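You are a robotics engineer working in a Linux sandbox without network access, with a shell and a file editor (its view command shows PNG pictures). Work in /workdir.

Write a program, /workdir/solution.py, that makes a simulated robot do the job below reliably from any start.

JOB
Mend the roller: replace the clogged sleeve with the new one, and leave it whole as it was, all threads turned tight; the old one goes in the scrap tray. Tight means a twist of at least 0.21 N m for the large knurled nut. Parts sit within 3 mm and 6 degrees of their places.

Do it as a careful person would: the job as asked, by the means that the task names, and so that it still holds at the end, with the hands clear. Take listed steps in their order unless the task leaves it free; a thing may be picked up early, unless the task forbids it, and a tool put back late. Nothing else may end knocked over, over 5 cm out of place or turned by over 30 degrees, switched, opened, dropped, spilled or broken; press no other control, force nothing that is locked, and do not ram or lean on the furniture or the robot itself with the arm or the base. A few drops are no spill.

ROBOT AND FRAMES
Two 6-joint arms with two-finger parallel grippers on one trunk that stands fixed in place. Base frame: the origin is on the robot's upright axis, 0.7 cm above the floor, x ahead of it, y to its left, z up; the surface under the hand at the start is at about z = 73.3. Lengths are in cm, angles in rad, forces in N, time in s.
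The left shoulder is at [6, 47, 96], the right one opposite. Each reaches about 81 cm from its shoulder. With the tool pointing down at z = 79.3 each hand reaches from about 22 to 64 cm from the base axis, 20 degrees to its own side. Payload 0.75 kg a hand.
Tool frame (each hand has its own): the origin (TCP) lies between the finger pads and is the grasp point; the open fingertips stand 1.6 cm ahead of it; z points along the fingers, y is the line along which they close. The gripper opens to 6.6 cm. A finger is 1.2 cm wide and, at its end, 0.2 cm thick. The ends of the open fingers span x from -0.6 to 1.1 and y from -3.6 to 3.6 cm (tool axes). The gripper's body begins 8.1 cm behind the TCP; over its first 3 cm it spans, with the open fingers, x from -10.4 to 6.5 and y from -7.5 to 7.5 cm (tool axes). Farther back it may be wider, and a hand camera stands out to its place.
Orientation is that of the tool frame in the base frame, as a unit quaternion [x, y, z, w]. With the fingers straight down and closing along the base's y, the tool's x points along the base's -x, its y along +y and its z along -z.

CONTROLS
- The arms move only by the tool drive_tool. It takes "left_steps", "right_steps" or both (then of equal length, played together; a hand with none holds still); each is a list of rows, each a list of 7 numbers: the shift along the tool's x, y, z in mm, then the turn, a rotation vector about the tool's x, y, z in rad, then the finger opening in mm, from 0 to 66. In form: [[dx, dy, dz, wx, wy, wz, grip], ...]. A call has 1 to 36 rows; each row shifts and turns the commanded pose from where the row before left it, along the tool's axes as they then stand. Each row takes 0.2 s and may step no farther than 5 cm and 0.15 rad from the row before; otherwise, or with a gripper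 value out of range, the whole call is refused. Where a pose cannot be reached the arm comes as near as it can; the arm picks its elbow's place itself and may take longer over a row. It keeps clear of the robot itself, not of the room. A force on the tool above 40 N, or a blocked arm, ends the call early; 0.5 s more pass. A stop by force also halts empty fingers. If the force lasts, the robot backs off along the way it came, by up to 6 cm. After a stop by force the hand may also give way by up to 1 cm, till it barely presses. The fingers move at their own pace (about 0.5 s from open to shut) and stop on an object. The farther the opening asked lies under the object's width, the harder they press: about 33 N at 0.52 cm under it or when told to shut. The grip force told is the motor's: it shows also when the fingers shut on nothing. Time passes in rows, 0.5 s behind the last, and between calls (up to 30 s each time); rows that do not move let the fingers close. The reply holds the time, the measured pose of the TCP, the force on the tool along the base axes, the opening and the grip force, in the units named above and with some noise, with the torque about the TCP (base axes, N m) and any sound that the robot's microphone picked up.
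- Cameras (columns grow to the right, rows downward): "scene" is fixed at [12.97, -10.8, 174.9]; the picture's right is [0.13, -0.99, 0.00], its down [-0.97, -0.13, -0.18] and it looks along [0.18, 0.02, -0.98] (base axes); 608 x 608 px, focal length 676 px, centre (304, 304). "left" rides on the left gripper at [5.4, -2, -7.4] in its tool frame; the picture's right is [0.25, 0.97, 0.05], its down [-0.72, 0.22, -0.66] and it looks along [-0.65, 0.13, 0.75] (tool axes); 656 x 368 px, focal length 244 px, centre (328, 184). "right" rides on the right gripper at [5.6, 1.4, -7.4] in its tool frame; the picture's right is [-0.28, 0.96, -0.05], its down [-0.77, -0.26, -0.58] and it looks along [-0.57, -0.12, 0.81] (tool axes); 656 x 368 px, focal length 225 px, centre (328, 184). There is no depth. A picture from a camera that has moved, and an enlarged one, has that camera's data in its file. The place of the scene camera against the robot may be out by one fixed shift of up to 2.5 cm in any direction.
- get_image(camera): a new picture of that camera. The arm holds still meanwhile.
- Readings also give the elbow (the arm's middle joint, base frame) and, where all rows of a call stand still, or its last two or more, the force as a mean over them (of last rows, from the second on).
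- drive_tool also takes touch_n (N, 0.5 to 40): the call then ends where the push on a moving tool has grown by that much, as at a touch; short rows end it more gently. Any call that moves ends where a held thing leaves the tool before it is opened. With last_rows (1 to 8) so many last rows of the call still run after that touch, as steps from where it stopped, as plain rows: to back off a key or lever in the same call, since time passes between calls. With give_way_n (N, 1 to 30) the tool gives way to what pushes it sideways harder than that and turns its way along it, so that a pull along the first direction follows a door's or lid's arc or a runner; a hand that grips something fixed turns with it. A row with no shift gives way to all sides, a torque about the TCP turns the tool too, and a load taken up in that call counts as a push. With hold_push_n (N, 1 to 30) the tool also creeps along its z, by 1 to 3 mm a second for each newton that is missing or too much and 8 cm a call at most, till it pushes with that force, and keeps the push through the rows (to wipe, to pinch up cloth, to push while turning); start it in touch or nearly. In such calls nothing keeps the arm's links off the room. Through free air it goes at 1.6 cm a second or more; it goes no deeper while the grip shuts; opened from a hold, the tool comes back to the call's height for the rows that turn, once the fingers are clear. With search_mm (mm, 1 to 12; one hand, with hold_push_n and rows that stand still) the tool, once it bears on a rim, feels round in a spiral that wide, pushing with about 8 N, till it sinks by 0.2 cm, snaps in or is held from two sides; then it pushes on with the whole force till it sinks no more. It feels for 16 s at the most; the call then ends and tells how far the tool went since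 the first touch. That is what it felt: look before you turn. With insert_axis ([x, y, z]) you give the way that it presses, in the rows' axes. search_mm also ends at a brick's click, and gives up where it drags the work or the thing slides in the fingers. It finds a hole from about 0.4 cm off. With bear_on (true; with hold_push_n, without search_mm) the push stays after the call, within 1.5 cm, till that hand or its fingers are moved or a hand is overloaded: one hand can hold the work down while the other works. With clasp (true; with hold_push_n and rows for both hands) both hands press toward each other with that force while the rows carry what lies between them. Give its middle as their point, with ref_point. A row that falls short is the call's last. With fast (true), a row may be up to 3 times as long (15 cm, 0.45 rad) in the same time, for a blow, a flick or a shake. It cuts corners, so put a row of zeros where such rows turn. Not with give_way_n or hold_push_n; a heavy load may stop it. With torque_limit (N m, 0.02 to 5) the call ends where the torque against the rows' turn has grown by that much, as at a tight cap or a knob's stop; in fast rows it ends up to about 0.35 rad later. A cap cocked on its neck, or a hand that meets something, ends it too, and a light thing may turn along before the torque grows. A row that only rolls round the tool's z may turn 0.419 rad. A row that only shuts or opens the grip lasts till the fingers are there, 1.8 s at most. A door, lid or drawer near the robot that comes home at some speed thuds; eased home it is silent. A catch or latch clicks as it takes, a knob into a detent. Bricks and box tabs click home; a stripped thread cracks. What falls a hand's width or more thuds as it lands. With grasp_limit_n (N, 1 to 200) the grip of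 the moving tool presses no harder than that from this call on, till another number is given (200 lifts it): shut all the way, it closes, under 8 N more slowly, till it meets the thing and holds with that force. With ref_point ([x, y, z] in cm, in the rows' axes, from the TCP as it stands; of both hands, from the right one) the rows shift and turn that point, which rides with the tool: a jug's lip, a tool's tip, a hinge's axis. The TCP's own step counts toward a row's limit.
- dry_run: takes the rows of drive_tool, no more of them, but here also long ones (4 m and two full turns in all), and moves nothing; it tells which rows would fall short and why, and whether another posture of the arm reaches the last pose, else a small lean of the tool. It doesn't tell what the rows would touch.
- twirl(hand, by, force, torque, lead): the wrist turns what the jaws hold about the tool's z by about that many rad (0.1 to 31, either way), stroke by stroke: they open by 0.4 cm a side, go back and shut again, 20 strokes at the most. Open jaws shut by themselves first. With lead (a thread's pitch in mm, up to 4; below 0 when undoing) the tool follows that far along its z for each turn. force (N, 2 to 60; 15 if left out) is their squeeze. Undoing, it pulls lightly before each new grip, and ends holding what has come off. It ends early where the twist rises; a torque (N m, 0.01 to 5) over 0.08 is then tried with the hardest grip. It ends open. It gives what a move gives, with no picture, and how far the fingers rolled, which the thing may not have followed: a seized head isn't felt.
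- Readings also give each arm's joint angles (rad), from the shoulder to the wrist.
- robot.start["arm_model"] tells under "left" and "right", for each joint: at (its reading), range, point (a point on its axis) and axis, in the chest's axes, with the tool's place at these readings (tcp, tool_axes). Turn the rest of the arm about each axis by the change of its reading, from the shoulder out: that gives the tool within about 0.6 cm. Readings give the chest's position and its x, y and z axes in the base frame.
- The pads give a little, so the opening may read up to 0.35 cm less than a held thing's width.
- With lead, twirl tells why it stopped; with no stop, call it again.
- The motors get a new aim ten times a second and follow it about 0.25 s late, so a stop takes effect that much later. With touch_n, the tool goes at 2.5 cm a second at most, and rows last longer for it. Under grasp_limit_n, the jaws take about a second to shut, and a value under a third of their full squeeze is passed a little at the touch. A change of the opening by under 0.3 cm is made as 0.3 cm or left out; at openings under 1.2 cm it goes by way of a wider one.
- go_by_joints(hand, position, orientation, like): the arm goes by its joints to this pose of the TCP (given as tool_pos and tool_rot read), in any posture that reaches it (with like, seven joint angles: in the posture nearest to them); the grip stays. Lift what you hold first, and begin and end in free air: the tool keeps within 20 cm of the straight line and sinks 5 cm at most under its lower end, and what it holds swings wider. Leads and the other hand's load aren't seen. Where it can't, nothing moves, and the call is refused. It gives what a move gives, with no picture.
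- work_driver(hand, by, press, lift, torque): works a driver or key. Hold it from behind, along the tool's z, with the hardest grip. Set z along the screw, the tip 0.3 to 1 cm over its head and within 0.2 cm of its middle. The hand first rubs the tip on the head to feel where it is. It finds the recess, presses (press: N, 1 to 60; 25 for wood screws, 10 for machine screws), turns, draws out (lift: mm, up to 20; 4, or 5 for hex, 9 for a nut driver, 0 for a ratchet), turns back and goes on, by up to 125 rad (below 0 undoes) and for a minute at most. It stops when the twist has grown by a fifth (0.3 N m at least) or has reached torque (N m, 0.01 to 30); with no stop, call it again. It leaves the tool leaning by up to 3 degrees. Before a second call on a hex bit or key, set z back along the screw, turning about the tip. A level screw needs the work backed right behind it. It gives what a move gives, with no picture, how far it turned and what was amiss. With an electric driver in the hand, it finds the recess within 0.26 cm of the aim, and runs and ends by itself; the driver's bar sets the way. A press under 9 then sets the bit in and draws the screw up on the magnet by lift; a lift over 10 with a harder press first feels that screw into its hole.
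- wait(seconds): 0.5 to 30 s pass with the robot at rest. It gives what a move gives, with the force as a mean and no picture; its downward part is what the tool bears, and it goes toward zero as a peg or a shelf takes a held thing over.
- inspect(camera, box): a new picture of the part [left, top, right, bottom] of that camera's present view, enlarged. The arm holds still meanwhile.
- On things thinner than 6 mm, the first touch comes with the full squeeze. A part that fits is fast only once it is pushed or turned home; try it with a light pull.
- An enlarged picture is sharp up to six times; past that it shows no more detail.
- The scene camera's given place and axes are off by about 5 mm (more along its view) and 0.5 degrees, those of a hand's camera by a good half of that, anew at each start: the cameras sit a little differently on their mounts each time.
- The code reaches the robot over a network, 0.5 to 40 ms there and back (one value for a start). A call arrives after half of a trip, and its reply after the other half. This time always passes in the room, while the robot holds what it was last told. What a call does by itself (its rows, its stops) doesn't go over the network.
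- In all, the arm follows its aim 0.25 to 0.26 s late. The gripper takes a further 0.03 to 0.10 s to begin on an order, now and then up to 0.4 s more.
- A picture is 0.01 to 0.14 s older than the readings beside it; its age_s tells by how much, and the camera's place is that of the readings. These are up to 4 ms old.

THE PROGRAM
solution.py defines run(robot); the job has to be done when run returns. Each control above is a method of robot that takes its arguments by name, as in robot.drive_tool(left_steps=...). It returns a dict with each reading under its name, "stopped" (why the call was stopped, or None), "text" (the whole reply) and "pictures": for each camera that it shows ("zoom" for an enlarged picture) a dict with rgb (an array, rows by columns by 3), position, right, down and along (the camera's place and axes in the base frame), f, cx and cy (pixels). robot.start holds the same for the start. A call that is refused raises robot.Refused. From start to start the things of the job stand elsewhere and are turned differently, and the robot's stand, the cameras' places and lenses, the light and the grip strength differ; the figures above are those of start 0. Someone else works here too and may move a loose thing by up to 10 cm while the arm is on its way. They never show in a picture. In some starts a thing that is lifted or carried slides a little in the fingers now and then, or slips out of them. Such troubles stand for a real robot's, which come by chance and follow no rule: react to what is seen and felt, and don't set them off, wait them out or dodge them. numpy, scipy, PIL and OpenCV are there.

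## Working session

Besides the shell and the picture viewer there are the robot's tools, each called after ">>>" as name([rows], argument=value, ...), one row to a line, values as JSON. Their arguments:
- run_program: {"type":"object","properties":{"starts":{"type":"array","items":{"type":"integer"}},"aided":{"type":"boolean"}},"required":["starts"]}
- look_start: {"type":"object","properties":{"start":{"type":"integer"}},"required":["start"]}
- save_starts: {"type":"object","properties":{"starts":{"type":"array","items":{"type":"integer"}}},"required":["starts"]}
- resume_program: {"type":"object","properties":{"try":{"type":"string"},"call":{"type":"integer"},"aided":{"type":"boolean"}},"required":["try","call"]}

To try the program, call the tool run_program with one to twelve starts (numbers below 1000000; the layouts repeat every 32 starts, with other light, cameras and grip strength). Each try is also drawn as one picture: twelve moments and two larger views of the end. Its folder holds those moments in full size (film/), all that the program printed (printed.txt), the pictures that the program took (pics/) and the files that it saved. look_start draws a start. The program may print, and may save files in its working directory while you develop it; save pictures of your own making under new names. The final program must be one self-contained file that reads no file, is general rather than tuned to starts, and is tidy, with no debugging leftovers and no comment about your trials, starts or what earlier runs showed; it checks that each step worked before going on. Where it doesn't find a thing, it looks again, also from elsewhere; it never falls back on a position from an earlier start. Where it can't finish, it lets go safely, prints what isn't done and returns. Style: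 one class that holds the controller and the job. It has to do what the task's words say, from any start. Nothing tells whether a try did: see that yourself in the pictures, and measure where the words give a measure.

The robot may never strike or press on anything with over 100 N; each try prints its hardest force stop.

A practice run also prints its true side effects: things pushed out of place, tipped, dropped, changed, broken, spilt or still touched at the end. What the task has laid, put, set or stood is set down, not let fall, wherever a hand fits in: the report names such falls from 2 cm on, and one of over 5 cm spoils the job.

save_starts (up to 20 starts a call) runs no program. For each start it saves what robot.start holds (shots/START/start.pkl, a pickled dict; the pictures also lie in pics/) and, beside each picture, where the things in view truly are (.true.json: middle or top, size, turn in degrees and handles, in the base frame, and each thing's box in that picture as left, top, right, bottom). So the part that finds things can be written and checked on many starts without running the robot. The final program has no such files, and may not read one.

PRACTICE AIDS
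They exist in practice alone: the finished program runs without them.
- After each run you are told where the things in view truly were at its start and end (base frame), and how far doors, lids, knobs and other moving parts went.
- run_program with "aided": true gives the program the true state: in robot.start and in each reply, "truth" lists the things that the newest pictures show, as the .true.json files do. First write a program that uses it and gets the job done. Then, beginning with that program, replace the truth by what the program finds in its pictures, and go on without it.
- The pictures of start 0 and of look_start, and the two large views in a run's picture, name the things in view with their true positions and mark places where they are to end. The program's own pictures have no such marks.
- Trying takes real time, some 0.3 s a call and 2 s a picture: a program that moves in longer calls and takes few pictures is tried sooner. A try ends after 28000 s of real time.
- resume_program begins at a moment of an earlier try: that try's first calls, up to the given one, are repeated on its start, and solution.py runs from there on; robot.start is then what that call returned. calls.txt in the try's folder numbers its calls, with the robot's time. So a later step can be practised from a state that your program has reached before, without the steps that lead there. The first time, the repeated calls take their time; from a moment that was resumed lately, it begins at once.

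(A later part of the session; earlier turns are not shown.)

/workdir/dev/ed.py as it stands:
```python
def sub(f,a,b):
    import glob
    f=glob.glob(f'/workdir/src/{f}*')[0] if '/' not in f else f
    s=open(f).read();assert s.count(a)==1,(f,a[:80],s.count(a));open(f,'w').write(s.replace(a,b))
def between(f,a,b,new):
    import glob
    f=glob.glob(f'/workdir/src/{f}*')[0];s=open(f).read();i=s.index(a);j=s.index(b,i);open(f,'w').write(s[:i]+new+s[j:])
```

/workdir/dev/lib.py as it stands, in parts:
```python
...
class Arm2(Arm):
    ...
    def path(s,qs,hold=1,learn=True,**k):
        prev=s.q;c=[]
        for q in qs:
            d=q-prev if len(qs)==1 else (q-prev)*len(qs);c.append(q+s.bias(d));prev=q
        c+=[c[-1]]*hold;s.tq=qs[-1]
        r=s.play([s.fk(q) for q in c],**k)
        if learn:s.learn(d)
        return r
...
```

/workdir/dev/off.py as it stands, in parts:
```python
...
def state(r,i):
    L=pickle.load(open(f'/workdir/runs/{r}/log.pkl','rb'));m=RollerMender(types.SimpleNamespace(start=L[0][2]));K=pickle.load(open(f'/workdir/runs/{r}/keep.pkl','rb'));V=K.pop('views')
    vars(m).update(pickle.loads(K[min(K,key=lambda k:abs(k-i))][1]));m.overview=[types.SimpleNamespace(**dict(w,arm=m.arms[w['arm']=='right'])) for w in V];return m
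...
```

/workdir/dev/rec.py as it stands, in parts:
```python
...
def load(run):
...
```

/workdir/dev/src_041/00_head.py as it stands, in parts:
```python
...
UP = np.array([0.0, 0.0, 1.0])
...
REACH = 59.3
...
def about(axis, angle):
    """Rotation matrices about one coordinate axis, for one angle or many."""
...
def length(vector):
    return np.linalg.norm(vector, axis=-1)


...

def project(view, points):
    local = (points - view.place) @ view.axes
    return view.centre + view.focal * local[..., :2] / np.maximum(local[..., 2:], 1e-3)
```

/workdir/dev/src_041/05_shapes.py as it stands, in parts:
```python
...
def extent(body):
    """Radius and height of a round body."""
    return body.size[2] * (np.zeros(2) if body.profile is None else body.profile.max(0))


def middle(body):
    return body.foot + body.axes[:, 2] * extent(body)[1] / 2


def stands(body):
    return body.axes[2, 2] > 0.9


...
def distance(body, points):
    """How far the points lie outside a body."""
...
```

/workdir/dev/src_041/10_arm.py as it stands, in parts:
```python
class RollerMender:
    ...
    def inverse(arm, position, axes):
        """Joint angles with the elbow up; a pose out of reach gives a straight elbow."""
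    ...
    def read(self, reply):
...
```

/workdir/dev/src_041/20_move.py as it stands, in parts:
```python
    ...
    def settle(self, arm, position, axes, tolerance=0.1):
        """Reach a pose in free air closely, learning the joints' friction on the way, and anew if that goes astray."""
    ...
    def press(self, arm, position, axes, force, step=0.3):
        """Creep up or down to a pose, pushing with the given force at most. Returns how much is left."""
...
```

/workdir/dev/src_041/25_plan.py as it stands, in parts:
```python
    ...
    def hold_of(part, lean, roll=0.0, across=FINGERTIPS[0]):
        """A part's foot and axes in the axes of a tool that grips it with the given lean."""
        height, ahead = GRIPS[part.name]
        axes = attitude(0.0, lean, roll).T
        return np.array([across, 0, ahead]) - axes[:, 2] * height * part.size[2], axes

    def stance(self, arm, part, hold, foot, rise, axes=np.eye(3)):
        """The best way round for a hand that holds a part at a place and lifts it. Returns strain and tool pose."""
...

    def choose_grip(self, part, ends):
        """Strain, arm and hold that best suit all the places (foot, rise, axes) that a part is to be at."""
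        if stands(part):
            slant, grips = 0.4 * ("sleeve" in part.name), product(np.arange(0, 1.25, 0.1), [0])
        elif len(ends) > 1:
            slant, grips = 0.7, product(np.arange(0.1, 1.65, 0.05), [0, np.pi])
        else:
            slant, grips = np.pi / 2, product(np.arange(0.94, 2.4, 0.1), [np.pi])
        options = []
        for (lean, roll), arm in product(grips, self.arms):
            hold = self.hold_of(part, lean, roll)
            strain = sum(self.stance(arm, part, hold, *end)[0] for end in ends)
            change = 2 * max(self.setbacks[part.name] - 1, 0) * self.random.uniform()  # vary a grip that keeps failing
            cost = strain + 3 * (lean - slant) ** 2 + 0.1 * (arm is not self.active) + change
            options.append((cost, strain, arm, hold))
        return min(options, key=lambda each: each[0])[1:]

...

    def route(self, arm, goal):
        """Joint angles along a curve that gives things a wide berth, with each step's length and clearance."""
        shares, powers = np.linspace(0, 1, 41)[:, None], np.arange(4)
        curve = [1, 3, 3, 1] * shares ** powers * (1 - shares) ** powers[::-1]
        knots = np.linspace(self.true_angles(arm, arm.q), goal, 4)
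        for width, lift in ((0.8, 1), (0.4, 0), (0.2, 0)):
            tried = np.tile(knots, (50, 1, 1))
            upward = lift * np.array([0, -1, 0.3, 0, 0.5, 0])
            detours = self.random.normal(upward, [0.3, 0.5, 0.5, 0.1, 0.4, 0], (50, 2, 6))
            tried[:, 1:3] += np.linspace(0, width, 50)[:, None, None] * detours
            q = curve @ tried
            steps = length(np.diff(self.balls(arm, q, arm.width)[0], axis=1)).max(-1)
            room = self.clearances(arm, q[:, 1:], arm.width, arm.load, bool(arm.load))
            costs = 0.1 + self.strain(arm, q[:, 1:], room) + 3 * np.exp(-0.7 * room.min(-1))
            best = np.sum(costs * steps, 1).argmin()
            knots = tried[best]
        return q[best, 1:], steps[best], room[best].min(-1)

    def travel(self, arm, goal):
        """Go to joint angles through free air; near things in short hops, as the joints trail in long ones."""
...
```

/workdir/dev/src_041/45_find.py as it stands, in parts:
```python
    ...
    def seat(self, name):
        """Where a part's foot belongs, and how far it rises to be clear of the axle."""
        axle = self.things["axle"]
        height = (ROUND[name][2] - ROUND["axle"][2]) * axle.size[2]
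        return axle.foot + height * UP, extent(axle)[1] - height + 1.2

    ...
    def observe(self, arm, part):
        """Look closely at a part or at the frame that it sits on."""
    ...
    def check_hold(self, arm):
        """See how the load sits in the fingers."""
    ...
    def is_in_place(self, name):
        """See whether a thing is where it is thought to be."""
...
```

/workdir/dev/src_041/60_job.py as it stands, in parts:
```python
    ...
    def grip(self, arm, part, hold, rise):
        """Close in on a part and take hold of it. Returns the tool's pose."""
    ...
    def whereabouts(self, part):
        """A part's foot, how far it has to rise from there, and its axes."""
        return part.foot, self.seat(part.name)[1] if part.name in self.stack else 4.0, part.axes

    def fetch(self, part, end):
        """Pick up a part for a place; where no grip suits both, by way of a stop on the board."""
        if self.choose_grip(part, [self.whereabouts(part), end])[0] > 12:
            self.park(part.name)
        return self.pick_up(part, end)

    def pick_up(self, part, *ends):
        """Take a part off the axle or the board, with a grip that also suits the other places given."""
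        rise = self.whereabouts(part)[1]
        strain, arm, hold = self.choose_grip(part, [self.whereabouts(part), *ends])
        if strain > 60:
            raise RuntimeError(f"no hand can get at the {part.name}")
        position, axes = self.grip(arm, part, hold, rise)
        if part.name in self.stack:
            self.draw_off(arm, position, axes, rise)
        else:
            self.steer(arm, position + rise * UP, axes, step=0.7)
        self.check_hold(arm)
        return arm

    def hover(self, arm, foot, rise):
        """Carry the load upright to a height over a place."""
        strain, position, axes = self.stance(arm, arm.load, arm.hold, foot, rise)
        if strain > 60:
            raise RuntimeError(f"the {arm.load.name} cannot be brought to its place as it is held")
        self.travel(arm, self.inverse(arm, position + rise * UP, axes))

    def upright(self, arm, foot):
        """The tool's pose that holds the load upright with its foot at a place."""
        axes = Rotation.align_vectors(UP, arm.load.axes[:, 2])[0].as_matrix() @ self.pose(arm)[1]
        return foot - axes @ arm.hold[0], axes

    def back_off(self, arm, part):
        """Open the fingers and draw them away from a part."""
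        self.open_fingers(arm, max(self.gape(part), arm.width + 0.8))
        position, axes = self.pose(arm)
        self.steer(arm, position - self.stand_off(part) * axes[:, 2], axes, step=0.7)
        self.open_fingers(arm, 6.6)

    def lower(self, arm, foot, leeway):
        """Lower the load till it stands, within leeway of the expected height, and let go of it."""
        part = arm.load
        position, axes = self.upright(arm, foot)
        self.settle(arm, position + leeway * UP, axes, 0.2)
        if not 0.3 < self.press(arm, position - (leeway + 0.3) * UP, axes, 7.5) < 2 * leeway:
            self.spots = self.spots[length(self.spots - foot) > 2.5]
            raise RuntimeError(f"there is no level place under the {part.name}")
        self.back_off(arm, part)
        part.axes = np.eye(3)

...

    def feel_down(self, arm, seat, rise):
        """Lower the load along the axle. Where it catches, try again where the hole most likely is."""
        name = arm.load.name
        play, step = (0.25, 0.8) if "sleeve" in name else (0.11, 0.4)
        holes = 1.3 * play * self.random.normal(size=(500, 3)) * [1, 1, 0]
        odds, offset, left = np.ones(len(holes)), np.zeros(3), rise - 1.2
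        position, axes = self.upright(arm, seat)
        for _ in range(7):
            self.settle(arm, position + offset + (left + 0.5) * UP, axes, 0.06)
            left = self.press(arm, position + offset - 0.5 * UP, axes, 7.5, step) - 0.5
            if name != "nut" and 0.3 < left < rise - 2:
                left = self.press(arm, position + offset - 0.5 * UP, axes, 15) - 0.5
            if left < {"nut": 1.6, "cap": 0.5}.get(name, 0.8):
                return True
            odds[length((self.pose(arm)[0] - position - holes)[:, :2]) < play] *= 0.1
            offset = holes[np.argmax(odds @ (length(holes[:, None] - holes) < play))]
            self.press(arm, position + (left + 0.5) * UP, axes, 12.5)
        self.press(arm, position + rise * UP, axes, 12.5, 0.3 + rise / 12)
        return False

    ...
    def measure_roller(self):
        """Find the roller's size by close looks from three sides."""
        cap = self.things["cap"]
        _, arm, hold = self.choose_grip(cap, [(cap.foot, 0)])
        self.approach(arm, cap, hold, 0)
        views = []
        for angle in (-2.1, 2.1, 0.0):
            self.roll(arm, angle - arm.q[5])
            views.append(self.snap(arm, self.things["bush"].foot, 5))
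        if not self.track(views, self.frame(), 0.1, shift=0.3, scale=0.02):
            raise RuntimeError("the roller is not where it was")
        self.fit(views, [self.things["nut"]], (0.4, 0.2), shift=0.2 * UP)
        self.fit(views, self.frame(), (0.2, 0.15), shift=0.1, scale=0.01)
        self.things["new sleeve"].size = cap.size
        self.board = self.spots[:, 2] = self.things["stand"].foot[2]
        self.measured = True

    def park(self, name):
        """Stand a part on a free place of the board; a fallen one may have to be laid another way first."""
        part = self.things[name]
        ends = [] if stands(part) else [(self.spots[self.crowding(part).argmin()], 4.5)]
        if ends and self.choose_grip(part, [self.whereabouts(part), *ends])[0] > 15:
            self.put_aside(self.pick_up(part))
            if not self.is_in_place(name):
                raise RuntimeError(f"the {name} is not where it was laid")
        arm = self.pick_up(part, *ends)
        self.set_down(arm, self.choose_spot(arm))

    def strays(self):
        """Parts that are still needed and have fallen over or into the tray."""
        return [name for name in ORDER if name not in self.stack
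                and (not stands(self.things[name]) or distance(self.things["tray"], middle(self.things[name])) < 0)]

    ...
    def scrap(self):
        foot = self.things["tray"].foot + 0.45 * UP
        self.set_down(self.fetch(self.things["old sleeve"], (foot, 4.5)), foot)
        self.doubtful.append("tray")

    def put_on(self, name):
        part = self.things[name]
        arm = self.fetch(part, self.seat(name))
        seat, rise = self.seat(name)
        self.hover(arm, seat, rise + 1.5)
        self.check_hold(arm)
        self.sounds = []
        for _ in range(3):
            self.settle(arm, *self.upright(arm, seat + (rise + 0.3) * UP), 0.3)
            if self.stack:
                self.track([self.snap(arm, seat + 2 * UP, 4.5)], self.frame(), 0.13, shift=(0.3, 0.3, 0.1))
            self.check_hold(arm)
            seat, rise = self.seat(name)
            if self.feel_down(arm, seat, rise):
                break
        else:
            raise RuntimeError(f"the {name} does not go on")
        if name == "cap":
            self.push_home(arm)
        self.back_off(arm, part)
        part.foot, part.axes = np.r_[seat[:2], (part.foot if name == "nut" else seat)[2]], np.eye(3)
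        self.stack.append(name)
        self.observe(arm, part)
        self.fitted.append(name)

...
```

```bash
cd /workdir && export OMP_NUM_THREADS=1 OPENBLAS_NUM_THREADS=1; python3 - <<'E'
import sys;sys.path.insert(0,'dev')
from ed import *
sub('00','''def project(view, points):''','''def cheapest(options, costs, surcharge):
    """The least sum of cost and surcharge, and its option; surcharges are reckoned only where they can matter."""
    best = np.inf, 0
    for k in np.argsort(costs):
        if costs[k] < best[0]:
            best = min(best, (costs[k] + surcharge(options[k]), k))
    return best[0], options[best[1]]


def project(view, points):''')
between('25','    def choose_grip(self','    def route(','''    def choose_grip(self, part, goal=None):
        """Cost and best grip, as arm and hold, for a part; goal tells what a grip costs where the part is to go."""
        if stands(part):
            slant, angles = 0.4 * ("sleeve" in part.name), product(np.arange(0, 1.25, 0.1), [0])
        elif goal:
            slant, angles = 0.7, product(np.arange(0.1, 1.65, 0.05), [0, np.pi])
        else:
            slant, angles = np.pi / 2, product(np.arange(0.94, 2.4, 0.1), [0, np.pi])
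        grips, costs = [], []
        for (lean, roll), arm in product(angles, self.arms):
            hold = self.hold_of(part, lean, roll)
            strain = self.stance(arm, part, hold, *self.whereabouts(part))[0]
            change = 2 * max(self.setbacks[part.name] - 1, 0) * self.random.uniform()  # vary a grip that keeps failing
            grips.append((arm, hold))
            costs.append(strain + 3 * (lean - slant) ** 2 + 0.1 * (arm is not self.active) + change)
        return cheapest(grips, costs, lambda grip: goal(*grip) if goal else 0)

    def crowding(self, part, radius):
        """How ill each free place suits a part: near things, far from the axle, close to the robot or far from it."""
        room = np.min([distance(body, self.spots + UP / 2) for body in self.things.values() if body is not part], 0)
        reach = np.min([length((self.spots - arm.shoulder)[:, :2]) for arm in self.arms], 0)
        costs = (np.exp(radius + 2 - room) + 0.02 * length((self.spots - self.things["axle"].foot)[:, :2])
                 + np.exp(26 - self.spots[:, 0]) + np.exp((reach - REACH - 7) / 2))
        return costs - costs.min()

    def choose_spot(self, arm, part, hold):
        """Cost and place of the best free spot for standing a part that is so held."""
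        return cheapest(self.spots, self.crowding(part, extent(part)[0]),
                        lambda spot: self.stance(arm, part, hold, spot, 5)[0])

    def choose_bed(self, arm):
        """Foot, rise and axes for laying the load on its side so that a hand can then take it and stand it up."""
        part = arm.load
        radius, height = extent(part)
        grips = [(other, self.hold_of(part, 0.8, roll)) for other, roll in product(self.arms, (0, np.pi))]
        later = [self.choose_spot(other, part, hold)[0] for other, hold in grips]

        def strain(bed):
            now = self.stance(arm, part, arm.hold, *bed)[0]
            return 3 * now + cheapest(grips, later, lambda grip: self.stance(grip[0], part, grip[1], *bed)[0])[0]

        ways = about(2, np.arange(0, 6.2, 0.39)) @ about(1, np.pi / 2)
        beds = [(spot + radius * UP - height / 2 * axes[:, 2], 4.5, axes) for spot, axes in product(self.spots, ways)]
        return cheapest(beds, np.repeat(self.crowding(part, np.hypot(radius, height / 2)), len(ways)), strain)[1]

''')
between('60','    def fetch(self','        position, axes = self.grip(arm','''    def fetch(self, part, foot, rise):
        """Pick up a part for a place; where no grip suits both, by way of a stop on the board."""
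        def goal(arm, hold):
            return self.stance(arm, part, hold, foot, rise)[0]

        if self.choose_grip(part, goal)[0] > 15:
            self.park(part.name)
        return self.pick_up(part, goal)

    def pick_up(self, part, goal=None):
        """Take a part off the axle or the board. Returns the arm that holds it."""
        rise = self.whereabouts(part)[1]
        cost, (arm, hold) = self.choose_grip(part, goal)
        if cost > 60:
            raise RuntimeError(f"no hand can get at the {part.name}")
''')
between('60','    def hover(self','    def upright(','''    def hover(self, arm, foot, rise, axes=np.eye(3)):
        """Carry the load to a height over a place. Returns the tool's pose for the place itself."""
        strain, position, axes = self.stance(arm, arm.load, arm.hold, foot, rise, axes)
        if strain > 60:
            raise RuntimeError(f"the {arm.load.name} cannot be brought to its place as it is held")
        self.travel(arm, self.inverse(arm, position + rise * UP, axes))
        return position, axes

''')
between('60','    def lower(self','    def feel_down(','''    def lower(self, arm, position, axes, leeway):
        """Lower the load till it rests, within leeway of the expected height, and let go of it."""
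        part = arm.load
        self.settle(arm, position + leeway * UP, axes, 0.2)
        if not 0.3 < self.press(arm, position - (leeway + 0.3) * UP, axes, 7.5) < 2 * leeway:
            self.spots = self.spots[length((self.spots - middle(part))[:, :2]) > 2.5]
            raise RuntimeError(f"there is no level place under the {part.name}")
        self.back_off(arm, part)

    def set_down(self, arm, foot):
        part = arm.load
        self.hover(arm, foot, 4.5)
        self.check_hold(arm)
        self.lower(arm, *self.upright(arm, foot), 1.6)
        part.axes = np.eye(3)
        self.observe(arm, part)

    def put_aside(self, arm):
        """Set the load on a free place: upright if the grip allows, else on its side."""
        cost, spot = self.choose_spot(arm, arm.load, arm.hold)
        place = (spot, 4.5) if cost < 15 else self.choose_bed(arm)
        self.lower(arm, *self.hover(arm, *place), 3.0)

''')
sub('60','''        _, arm, hold = self.choose_grip(cap, [(cap.foot, 0)])
''','''        arm, hold = self.choose_grip(cap)[1]
''')
between('60','''        ends = [] if stands(part)''','    def strays(','''
        def goal(arm, hold):
            return self.choose_spot(arm, part, hold)[0]

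        if not stands(part) and self.choose_grip(part, goal)[0] > 15:
            self.put_aside(self.pick_up(part))
            if not self.is_in_place(name):
                raise RuntimeError(f"the {name} is not where it was laid")
        arm = self.pick_up(part, goal)
        self.set_down(arm, self.choose_spot(arm, part, arm.hold)[1])

''')
sub('60','self.things["old sleeve"], (foot, 4.5)), foot)','self.things["old sleeve"], foot, 4.5), foot)')
sub('60','self.fetch(part, self.seat(name))','self.fetch(part, *self.seat(name))')
E
cat > dev/c15.py <<'E'
from off import *
import re
rg=np.random.default_rng(int(sys.argv[1]));mode=sys.argv[2]
runs=[d.split('/')[-1] for d in sorted(glob.glob('/workdir/runs/039_*')+glob.glob('/workdir/runs/04[013]_*'))]
res=[]
for trial in range(int(sys.argv[3])):
    r=runs[rg.integers(len(runs))];ev=re.findall(r'^>put_on (.*) #(\d+)',open(f'/workdir/runs/{r}/out.txt').read(),re.M)
    if not ev:continue
    nm,i=ev[rg.integers(len(ev))];m=state(r,int(i)-1);p=m.things[nm];R,H=extent(p)
    while 1:
        s=np.r_[p.foot[:2],m.board]+about(2,rg.uniform(0,7))[:,0]*rg.uniform(3,10)
        if s[0]>21+R and min(distance(b,s+UP/2) for b in m.things.values() if b is not p)>max(R,H/2)+1.:break
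    if mode=='lie':p.axes=about(2,rg.uniform(0,7))@about(1,np.pi/2);p.foot=s+R*UP-H/2*p.axes[:,2]
    elif mode=='flip':p.axes=about(1,np.pi);p.foot=s+H*UP
    else:p.foot=s
    if mode=='flip' and nm not in('nut','disc'):continue
    t=time.time();o=[]
    goal=lambda a,h:m.choose_spot(a,p,h)[0]
    if mode=='up':
        c=m.choose_grip(p,lambda a,h:m.stance(a,p,h,*m.seat(nm))[0])[0];o.append(c)
        if c>15:c=m.choose_grip(p,goal)[0];o.append(c)
    else:
        c=m.choose_grip(p,goal)[0];o.append(c)
        if c>15:
            c1,(a,h)=m.choose_grip(p);a.load,a.hold=p,h;bed=m.choose_bed(a);c2=m.stance(a,p,h,*bed)[0];a.load=None;p.foot,_,p.axes=bed
            c3=m.choose_grip(p,goal)[0];o+=[c1,c2,c3];c=max(c1,c2,c3)
    res.append((c,len(o),time.time()-t))
    if c>15:print(r,nm,s[:2],np.array(o).round(),flush=True)
res=np.array(res);print(mode,len(res),'two-step',(res[:,1]>1).sum(),'>15',(res[:,0]>15).sum(),'>60',(res[:,0]>60).sum(),'time mean %.1f max %.1f'%(res[:,2].mean(),res[:,2].max()))
E
cd dev; (timeout 550 python3 c15.py 1 lie 30 > a.txt 2>&1 &  timeout 550 sh -c "python3 c15.py 2 up 120; python3 c15.py 3 flip 20" > b.txt 2>&1; wait); cat a.txt b.txt
```

```text
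up 113 two-step 1 >15 0 >60 0 time mean 0.3 max 0.8
039_start111 disc [28.51  8.22] [1.22e+09 1.50e+01 3.00e+00 3.00e+00]
flip 8 two-step 8 >15 1 >60 0 time mean 54.0 max 91.6
```

```bash
cd /workdir; ls src dev | head -100; wc -l src/*.py solution.py; cat dev/build.sh; cat dev/c15.py
```

```text
dev:
__pycache__
a.txt
an1.py
an2.py
an3.py
an4.py
an5.py
b.txt
build.sh
c1.py
c10.py
c11.py
c12.py
c13.py
c14.py
c15.py
c2.py
c3.py
c4.py
c5.py
c6.py
c7.py
c8.py
c9.py
cal.py
e1.py
e10.py
e2.py
e3.py
e4.py
e5.py
e6.py
e7.py
e8.py
e9.py
ed.py
end042.png
ev.py
exp010.py
final_042.py
fing.pkl
fing.py
fing2.py
fing3.py
free.py
free2.py
free_021_start0.pkl
free_021_start1.pkl
free_022_start12.pkl
free_022_start15.pkl
free_022_start16.pkl
free_022_start24.pkl
free_022_start26.pkl
free_022_start29.pkl
free_022_start4.pkl
free_022_start9.pkl
head.py
head2.py
head3.py
j1.py
j2.py
j3.py
jd.py
jm.py
jp.py
lib.py
m.png
m_009_start11.pkl
m_009_start2.pkl
m_009_start4.pkl
mont.py
nut.py
o.sh
off.py
ov.py
puts.py
reach.py
rec.py
reg.py
reg0.py
rs.py
sc.py
scenes0.png
scenes12.png
scenes18.png
scenes6.png
seg.py
spy.py
src_026
src_030
src_035
src_036
src_040
src_041
summ.py
summ.txt
t1.py
t2.py
t3.py
   107 src/00_head.py
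    91 src/05_shapes.py
   104 src/10_arm.py
    94 src/20_move.py
   134 src/25_plan.py
    66 src/30_camera.py
    88 src/35_edges.py
   135 src/40_survey.py
   260 src/45_find.py
   425 src/60_job.py
  1480 solution.py
  2984 total
cd /workdir; cat src/*.py > solution.py
if [ -n "$1" ]; then printf "\nimport sys;sys.path.insert(0,'/workdir/dev')\nfrom rec import *\ndef run(robot): harness(robot,job)\n" >> solution.py; cat $1 >> solution.py; fi
from off import *
import re
rg=np.random.default_rng(int(sys.argv[1]));mode=sys.argv[2]
runs=[d.split('/')[-1] for d in sorted(glob.glob('/workdir/runs/039_*')+glob.glob('/workdir/runs/04[013]_*'))]
res=[]
for trial in range(int(sys.argv[3])):
    r=runs[rg.integers(len(runs))];ev=re.findall(r'^>put_on (.*) #(\d+)',open(f'/workdir/runs/{r}/out.txt').read(),re.M)
    if not ev:continue
    nm,i=ev[rg.integers(len(ev))];m=state(r,int(i)-1);p=m.things[nm];R,H=extent(p)
    while 1:
        s=np.r_[p.foot[:2],m.board]+about(2,rg.uniform(0,7))[:,0]*rg.uniform(3,10)
        if s[0]>21+R and min(distance(b,s+UP/2) for b in m.things.values() if b is not p)>max(R,H/2)+1.:break
    if mode=='lie':p.axes=about(2,rg.uniform(0,7))@about(1,np.pi/2);p.foot=s+R*UP-H/2*p.axes[:,2]
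    elif mode=='flip':p.axes=about(1,np.pi);p.foot=s+H*UP
    else:p.foot=s
    if mode=='flip' and nm not in('nut','disc'):continue
    t=time.time();o=[]
    goal=lambda a,h:m.choose_spot(a,p,h)[0]
    if mode=='up':
        c=m.choose_grip(p,lambda a,h:m.stance(a,p,h,*m.seat(nm))[0])[0];o.append(c)
        if c>15:c=m.choose_grip(p,goal)[0];o.append(c)
    else:
        c=m.choose_grip(p,goal)[0];o.append(c)
        if c>15:
            c1,(a,h)=m.choose_grip(p);a.load,a.hold=p,h;bed=m.choose_bed(a);c2=m.stance(a,p,h,*bed)[0];a.load=None;p.foot,_,p.axes=bed
            c3=m.choose_grip(p,goal)[0];o+=[c1,c2,c3];c=max(c1,c2,c3)
    res.append((c,len(o),time.time()-t))
    if c>15:print(r,nm,s[:2],np.array(o).round(),flush=True)
res=np.array(res);print(mode,len(res),'two-step',(res[:,1]>1).sum(),'>15',(res[:,0]>15).sum(),'>60',(res[:,0]>60).sum(),'time mean %.1f max %.1f'%(res[:,2].mean(),res[:,2].max()))
```

```bash
cd /workdir; grep -n "def " src/*.py | awk -F: '{print $1":"$2":"$3}' | cut -c1-130
```

```text
src/00_head.py:58:def turn(vector)
src/00_head.py:62:def turn_vector(matrix)
src/00_head.py:66:def about(axis, angle)
src/00_head.py:77:def attitude(heading, lean=0.0, roll=0.0)
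src/00_head.py:82:def length(vector)
src/00_head.py:86:def unit(vector)
src/00_head.py:90:def wrap(angle)
src/00_head.py:94:def cheapest(options, costs, surcharge)
src/00_head.py:103:def project(view, points)
src/05_shapes.py:1:def map_points(cells, height)
src/05_shapes.py:6:def map_grid(height)
src/05_shapes.py:10:def make_body(name, foot, scale=1.0, axes=None)
src/05_shapes.py:22:def extent(body)
src/05_shapes.py:27:def middle(body)
src/05_shapes.py:31:def stands(body)
src/05_shapes.py:35:def lowest(body)
src/05_shapes.py:40:def inset(body, points)
src/05_shapes.py:45:def distance(body, points)
src/05_shapes.py:56:def outline(body, eye)
src/05_shapes.py:79:def hides(body, points, eye)
src/10_arm.py:4:    def __init__(self, robot)
src/10_arm.py:24:    def make_arm(self, name)
src/10_arm.py:43:    def forward(arm, q)
src/10_arm.py:52:    def inverse(arm, position, axes)
src/10_arm.py:68:    def heading(arm, point)
src/10_arm.py:71:    def levers(self, arm, q)
src/10_arm.py:76:    def true_angles(self, arm, q)
src/10_arm.py:81:    def motor_angles(self, arm, q)
src/10_arm.py:87:    def pose(self, arm)
src/10_arm.py:90:    def read(self, reply)
src/20_move.py:3:    def after_move(self, arm, reply)
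src/20_move.py:16:    def hop(self, arm, q)
src/20_move.py:24:    def play(self, arm, poses, **options)
src/20_move.py:38:    def steer(self, arm, position, axes, push=0.0, step=1.5)
src/20_move.py:52:    def settle(self, arm, position, axes, tolerance=0.1)
src/20_move.py:68:    def press(self, arm, position, axes, force, step=0.3)
src/20_move.py:78:    def open_fingers(self, arm, width)
src/20_move.py:84:    def shut_fingers(self, arm, part, force=200)
src/25_plan.py:3:    def balls(self, arm, q, width)
src/25_plan.py:13:    def clearances(self, arm, q, width, part=None, carried=False)
src/25_plan.py:30:    def strain(self, arm, q, clearances)
src/25_plan.py:40:    def hold_of(part, lean, roll=0.0, across=FINGERTIPS[0])
src/25_plan.py:46:    def stance(self, arm, part, hold, foot, rise, axes=np.eye(3))
src/25_plan.py:57:    def gape(part)
src/25_plan.py:61:    def stand_off(part)
src/25_plan.py:64:    def choose_grip(self, part, goal=None)
src/25_plan.py:81:    def crowding(self, part, radius)
src/25_plan.py:89:    def choose_spot(self, arm, part, hold)
src/25_plan.py:94:    def choose_bed(self, arm)
src/25_plan.py:101:        def strain(bed)
src/25_plan.py:109:    def route(self, arm, goal)
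src/25_plan.py:127:    def travel(self, arm, goal)
src/30_camera.py:4:    def camera_pose(picture)
src/30_camera.py:8:    def snap(self, arm, point=None, radius=0.0)
src/30_camera.py:22:    def make_view(self, arm, picture)
src/30_camera.py:32:    def locate_views(self, views)
src/30_camera.py:45:    def finger_points(width)
src/30_camera.py:49:    def open_pixels(self, view, margin)
src/30_camera.py:59:    def from_above(self, view, height)
src/35_edges.py:4:    def edge_profiles(view, pixels, tangents, steps)
src/35_edges.py:12:        def colours(along, across)
src/35_edges.py:20:    def outline_in_sight(self, view, bodies)
src/35_edges.py:34:    def outline_samples(self, view, bodies, freedoms, reach)
src/35_edges.py:48:    def best_step(self, profiles, slopes, moved)
src/35_edges.py:69:    def fit(self, views, bodies, reaches, shift, spin=(0, 0, 0), scale=0.0, stretch=0.0, axes=np.eye(3))
src/40_survey.py:3:    def rest_pose(self, arm)
src/40_survey.py:6:    def survey(self, scatter)
src/40_survey.py:23:    def texture(self, view)
src/40_survey.py:32:    def coarse_matches(self, views)
src/40_survey.py:53:    def fine_matches(self, views)
src/40_survey.py:70:    def adjust(self, views, matches, tolerances)
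src/40_survey.py:89:        def gaps(values)
src/40_survey.py:102:        def residuals(values, tolerance)
src/40_survey.py:111:    def fit_fingers(self, views)
src/40_survey.py:124:    def calibrate(self, views)
src/45_find.py:4:    def likeness(self, views, name, height, earlier=())
src/45_find.py:22:    def blobs(self, likeness, radius, count, possible=True)
src/45_find.py:31:    def best_guess(self, views, guesses, reaches, **freedom)
src/45_find.py:37:    def accept(self, merit, bodies, least)
src/45_find.py:44:    def rollers(self, spots)
src/45_find.py:51:    def find_frame(self, views, least=0.1)
src/45_find.py:68:    def find_tray(self, views)
src/45_find.py:80:    def find_sleeve(self, views)
src/45_find.py:87:    def find_board(self, views)
src/45_find.py:102:    def look_over(self)
src/45_find.py:119:    def frame(self)
src/45_find.py:122:    def seat(self, name)
src/45_find.py:128:    def track(self, views, bodies, least=0.18, **freedom)
src/45_find.py:134:    def observe(self, arm, part)
src/45_find.py:148:    def check_hold(self, arm)
src/45_find.py:159:    def revisit(self, view, *zoom)
src/45_find.py:165:    def in_turn(self, views)
src/45_find.py:168:    def look_at(self, name, point, radius)
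src/45_find.py:174:        def hindrance(view)
src/45_find.py:187:    def resting_poses(part, spot, upright)
src/45_find.py:202:    def recognise(self, part, spot)
src/45_find.py:215:    def is_in_place(self, name)
src/45_find.py:228:    def is_on_axle(self, name)
src/45_find.py:238:    def search(self, name)
src/45_find.py:253:    def locate(self, name)
src/60_job.py:3:    def use(self, arm)
src/60_job.py:9:    def approach(self, arm, part, hold, rise)
src/60_job.py:20:    def grip(self, arm, part, hold, rise)
src/60_job.py:39:    def heard(self, sound)
src/60_job.py:42:    def loosen_cap(self, arm, position, axes)
src/60_job.py:56:    def draw_off(self, arm, position, axes, rise)
src/60_job.py:69:    def whereabouts(self, part)
src/60_job.py:73:    def fetch(self, part, foot, rise)
src/60_job.py:75:        def goal(arm, hold)
src/60_job.py:82:    def pick_up(self, part, goal=None)
src/60_job.py:96:    def hover(self, arm, foot, rise, axes=np.eye(3))
src/60_job.py:104:    def upright(self, arm, foot)
src/60_job.py:109:    def back_off(self, arm, part)
src/60_job.py:116:    def lower(self, arm, position, axes, leeway)
src/60_job.py:125:    def set_down(self, arm, foot)
src/60_job.py:133:    def put_aside(self, arm)
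src/60_job.py:139:    def feel_down(self, arm, seat, rise)
src/60_job.py:159:    def comes_up(self, arm)
src/60_job.py:172:    def push_home(self, arm)
src/60_job.py:184:    def nut_pose(self, arm, roll)
src/60_job.py:195:    def nut_gap(self)
src/60_job.py:198:    def roll(self, arm, angle, **options)
src/60_job.py:205:    def reach_nut(self)
src/60_job.py:212:    def wind_back(self, arm, roll)
src/60_job.py:220:    def leave_nut(self, arm)
src/60_job.py:227:    def unscrew(self)
src/60_job.py:245:    def twist_home(self, arm, idle)
src/60_job.py:258:    def screw_on(self)
src/60_job.py:277:    def measure_roller(self)
src/60_job.py:294:    def park(self, name)
src/60_job.py:298:        def goal(arm, hold)
src/60_job.py:308:    def strays(self)
src/60_job.py:313:    def is_scrapped(self)
src/60_job.py:317:    def scrap(self)
src/60_job.py:322:    def put_on(self, name)
src/60_job.py:347:    def next_step(self)
src/60_job.py:374:    def free_hand(self)
src/60_job.py:391:    def let_go(self)
src/60_job.py:399:    def attempt(self, action, *arguments)
src/60_job.py:407:    def mend(self)
src/60_job.py:424:def run(robot)
```

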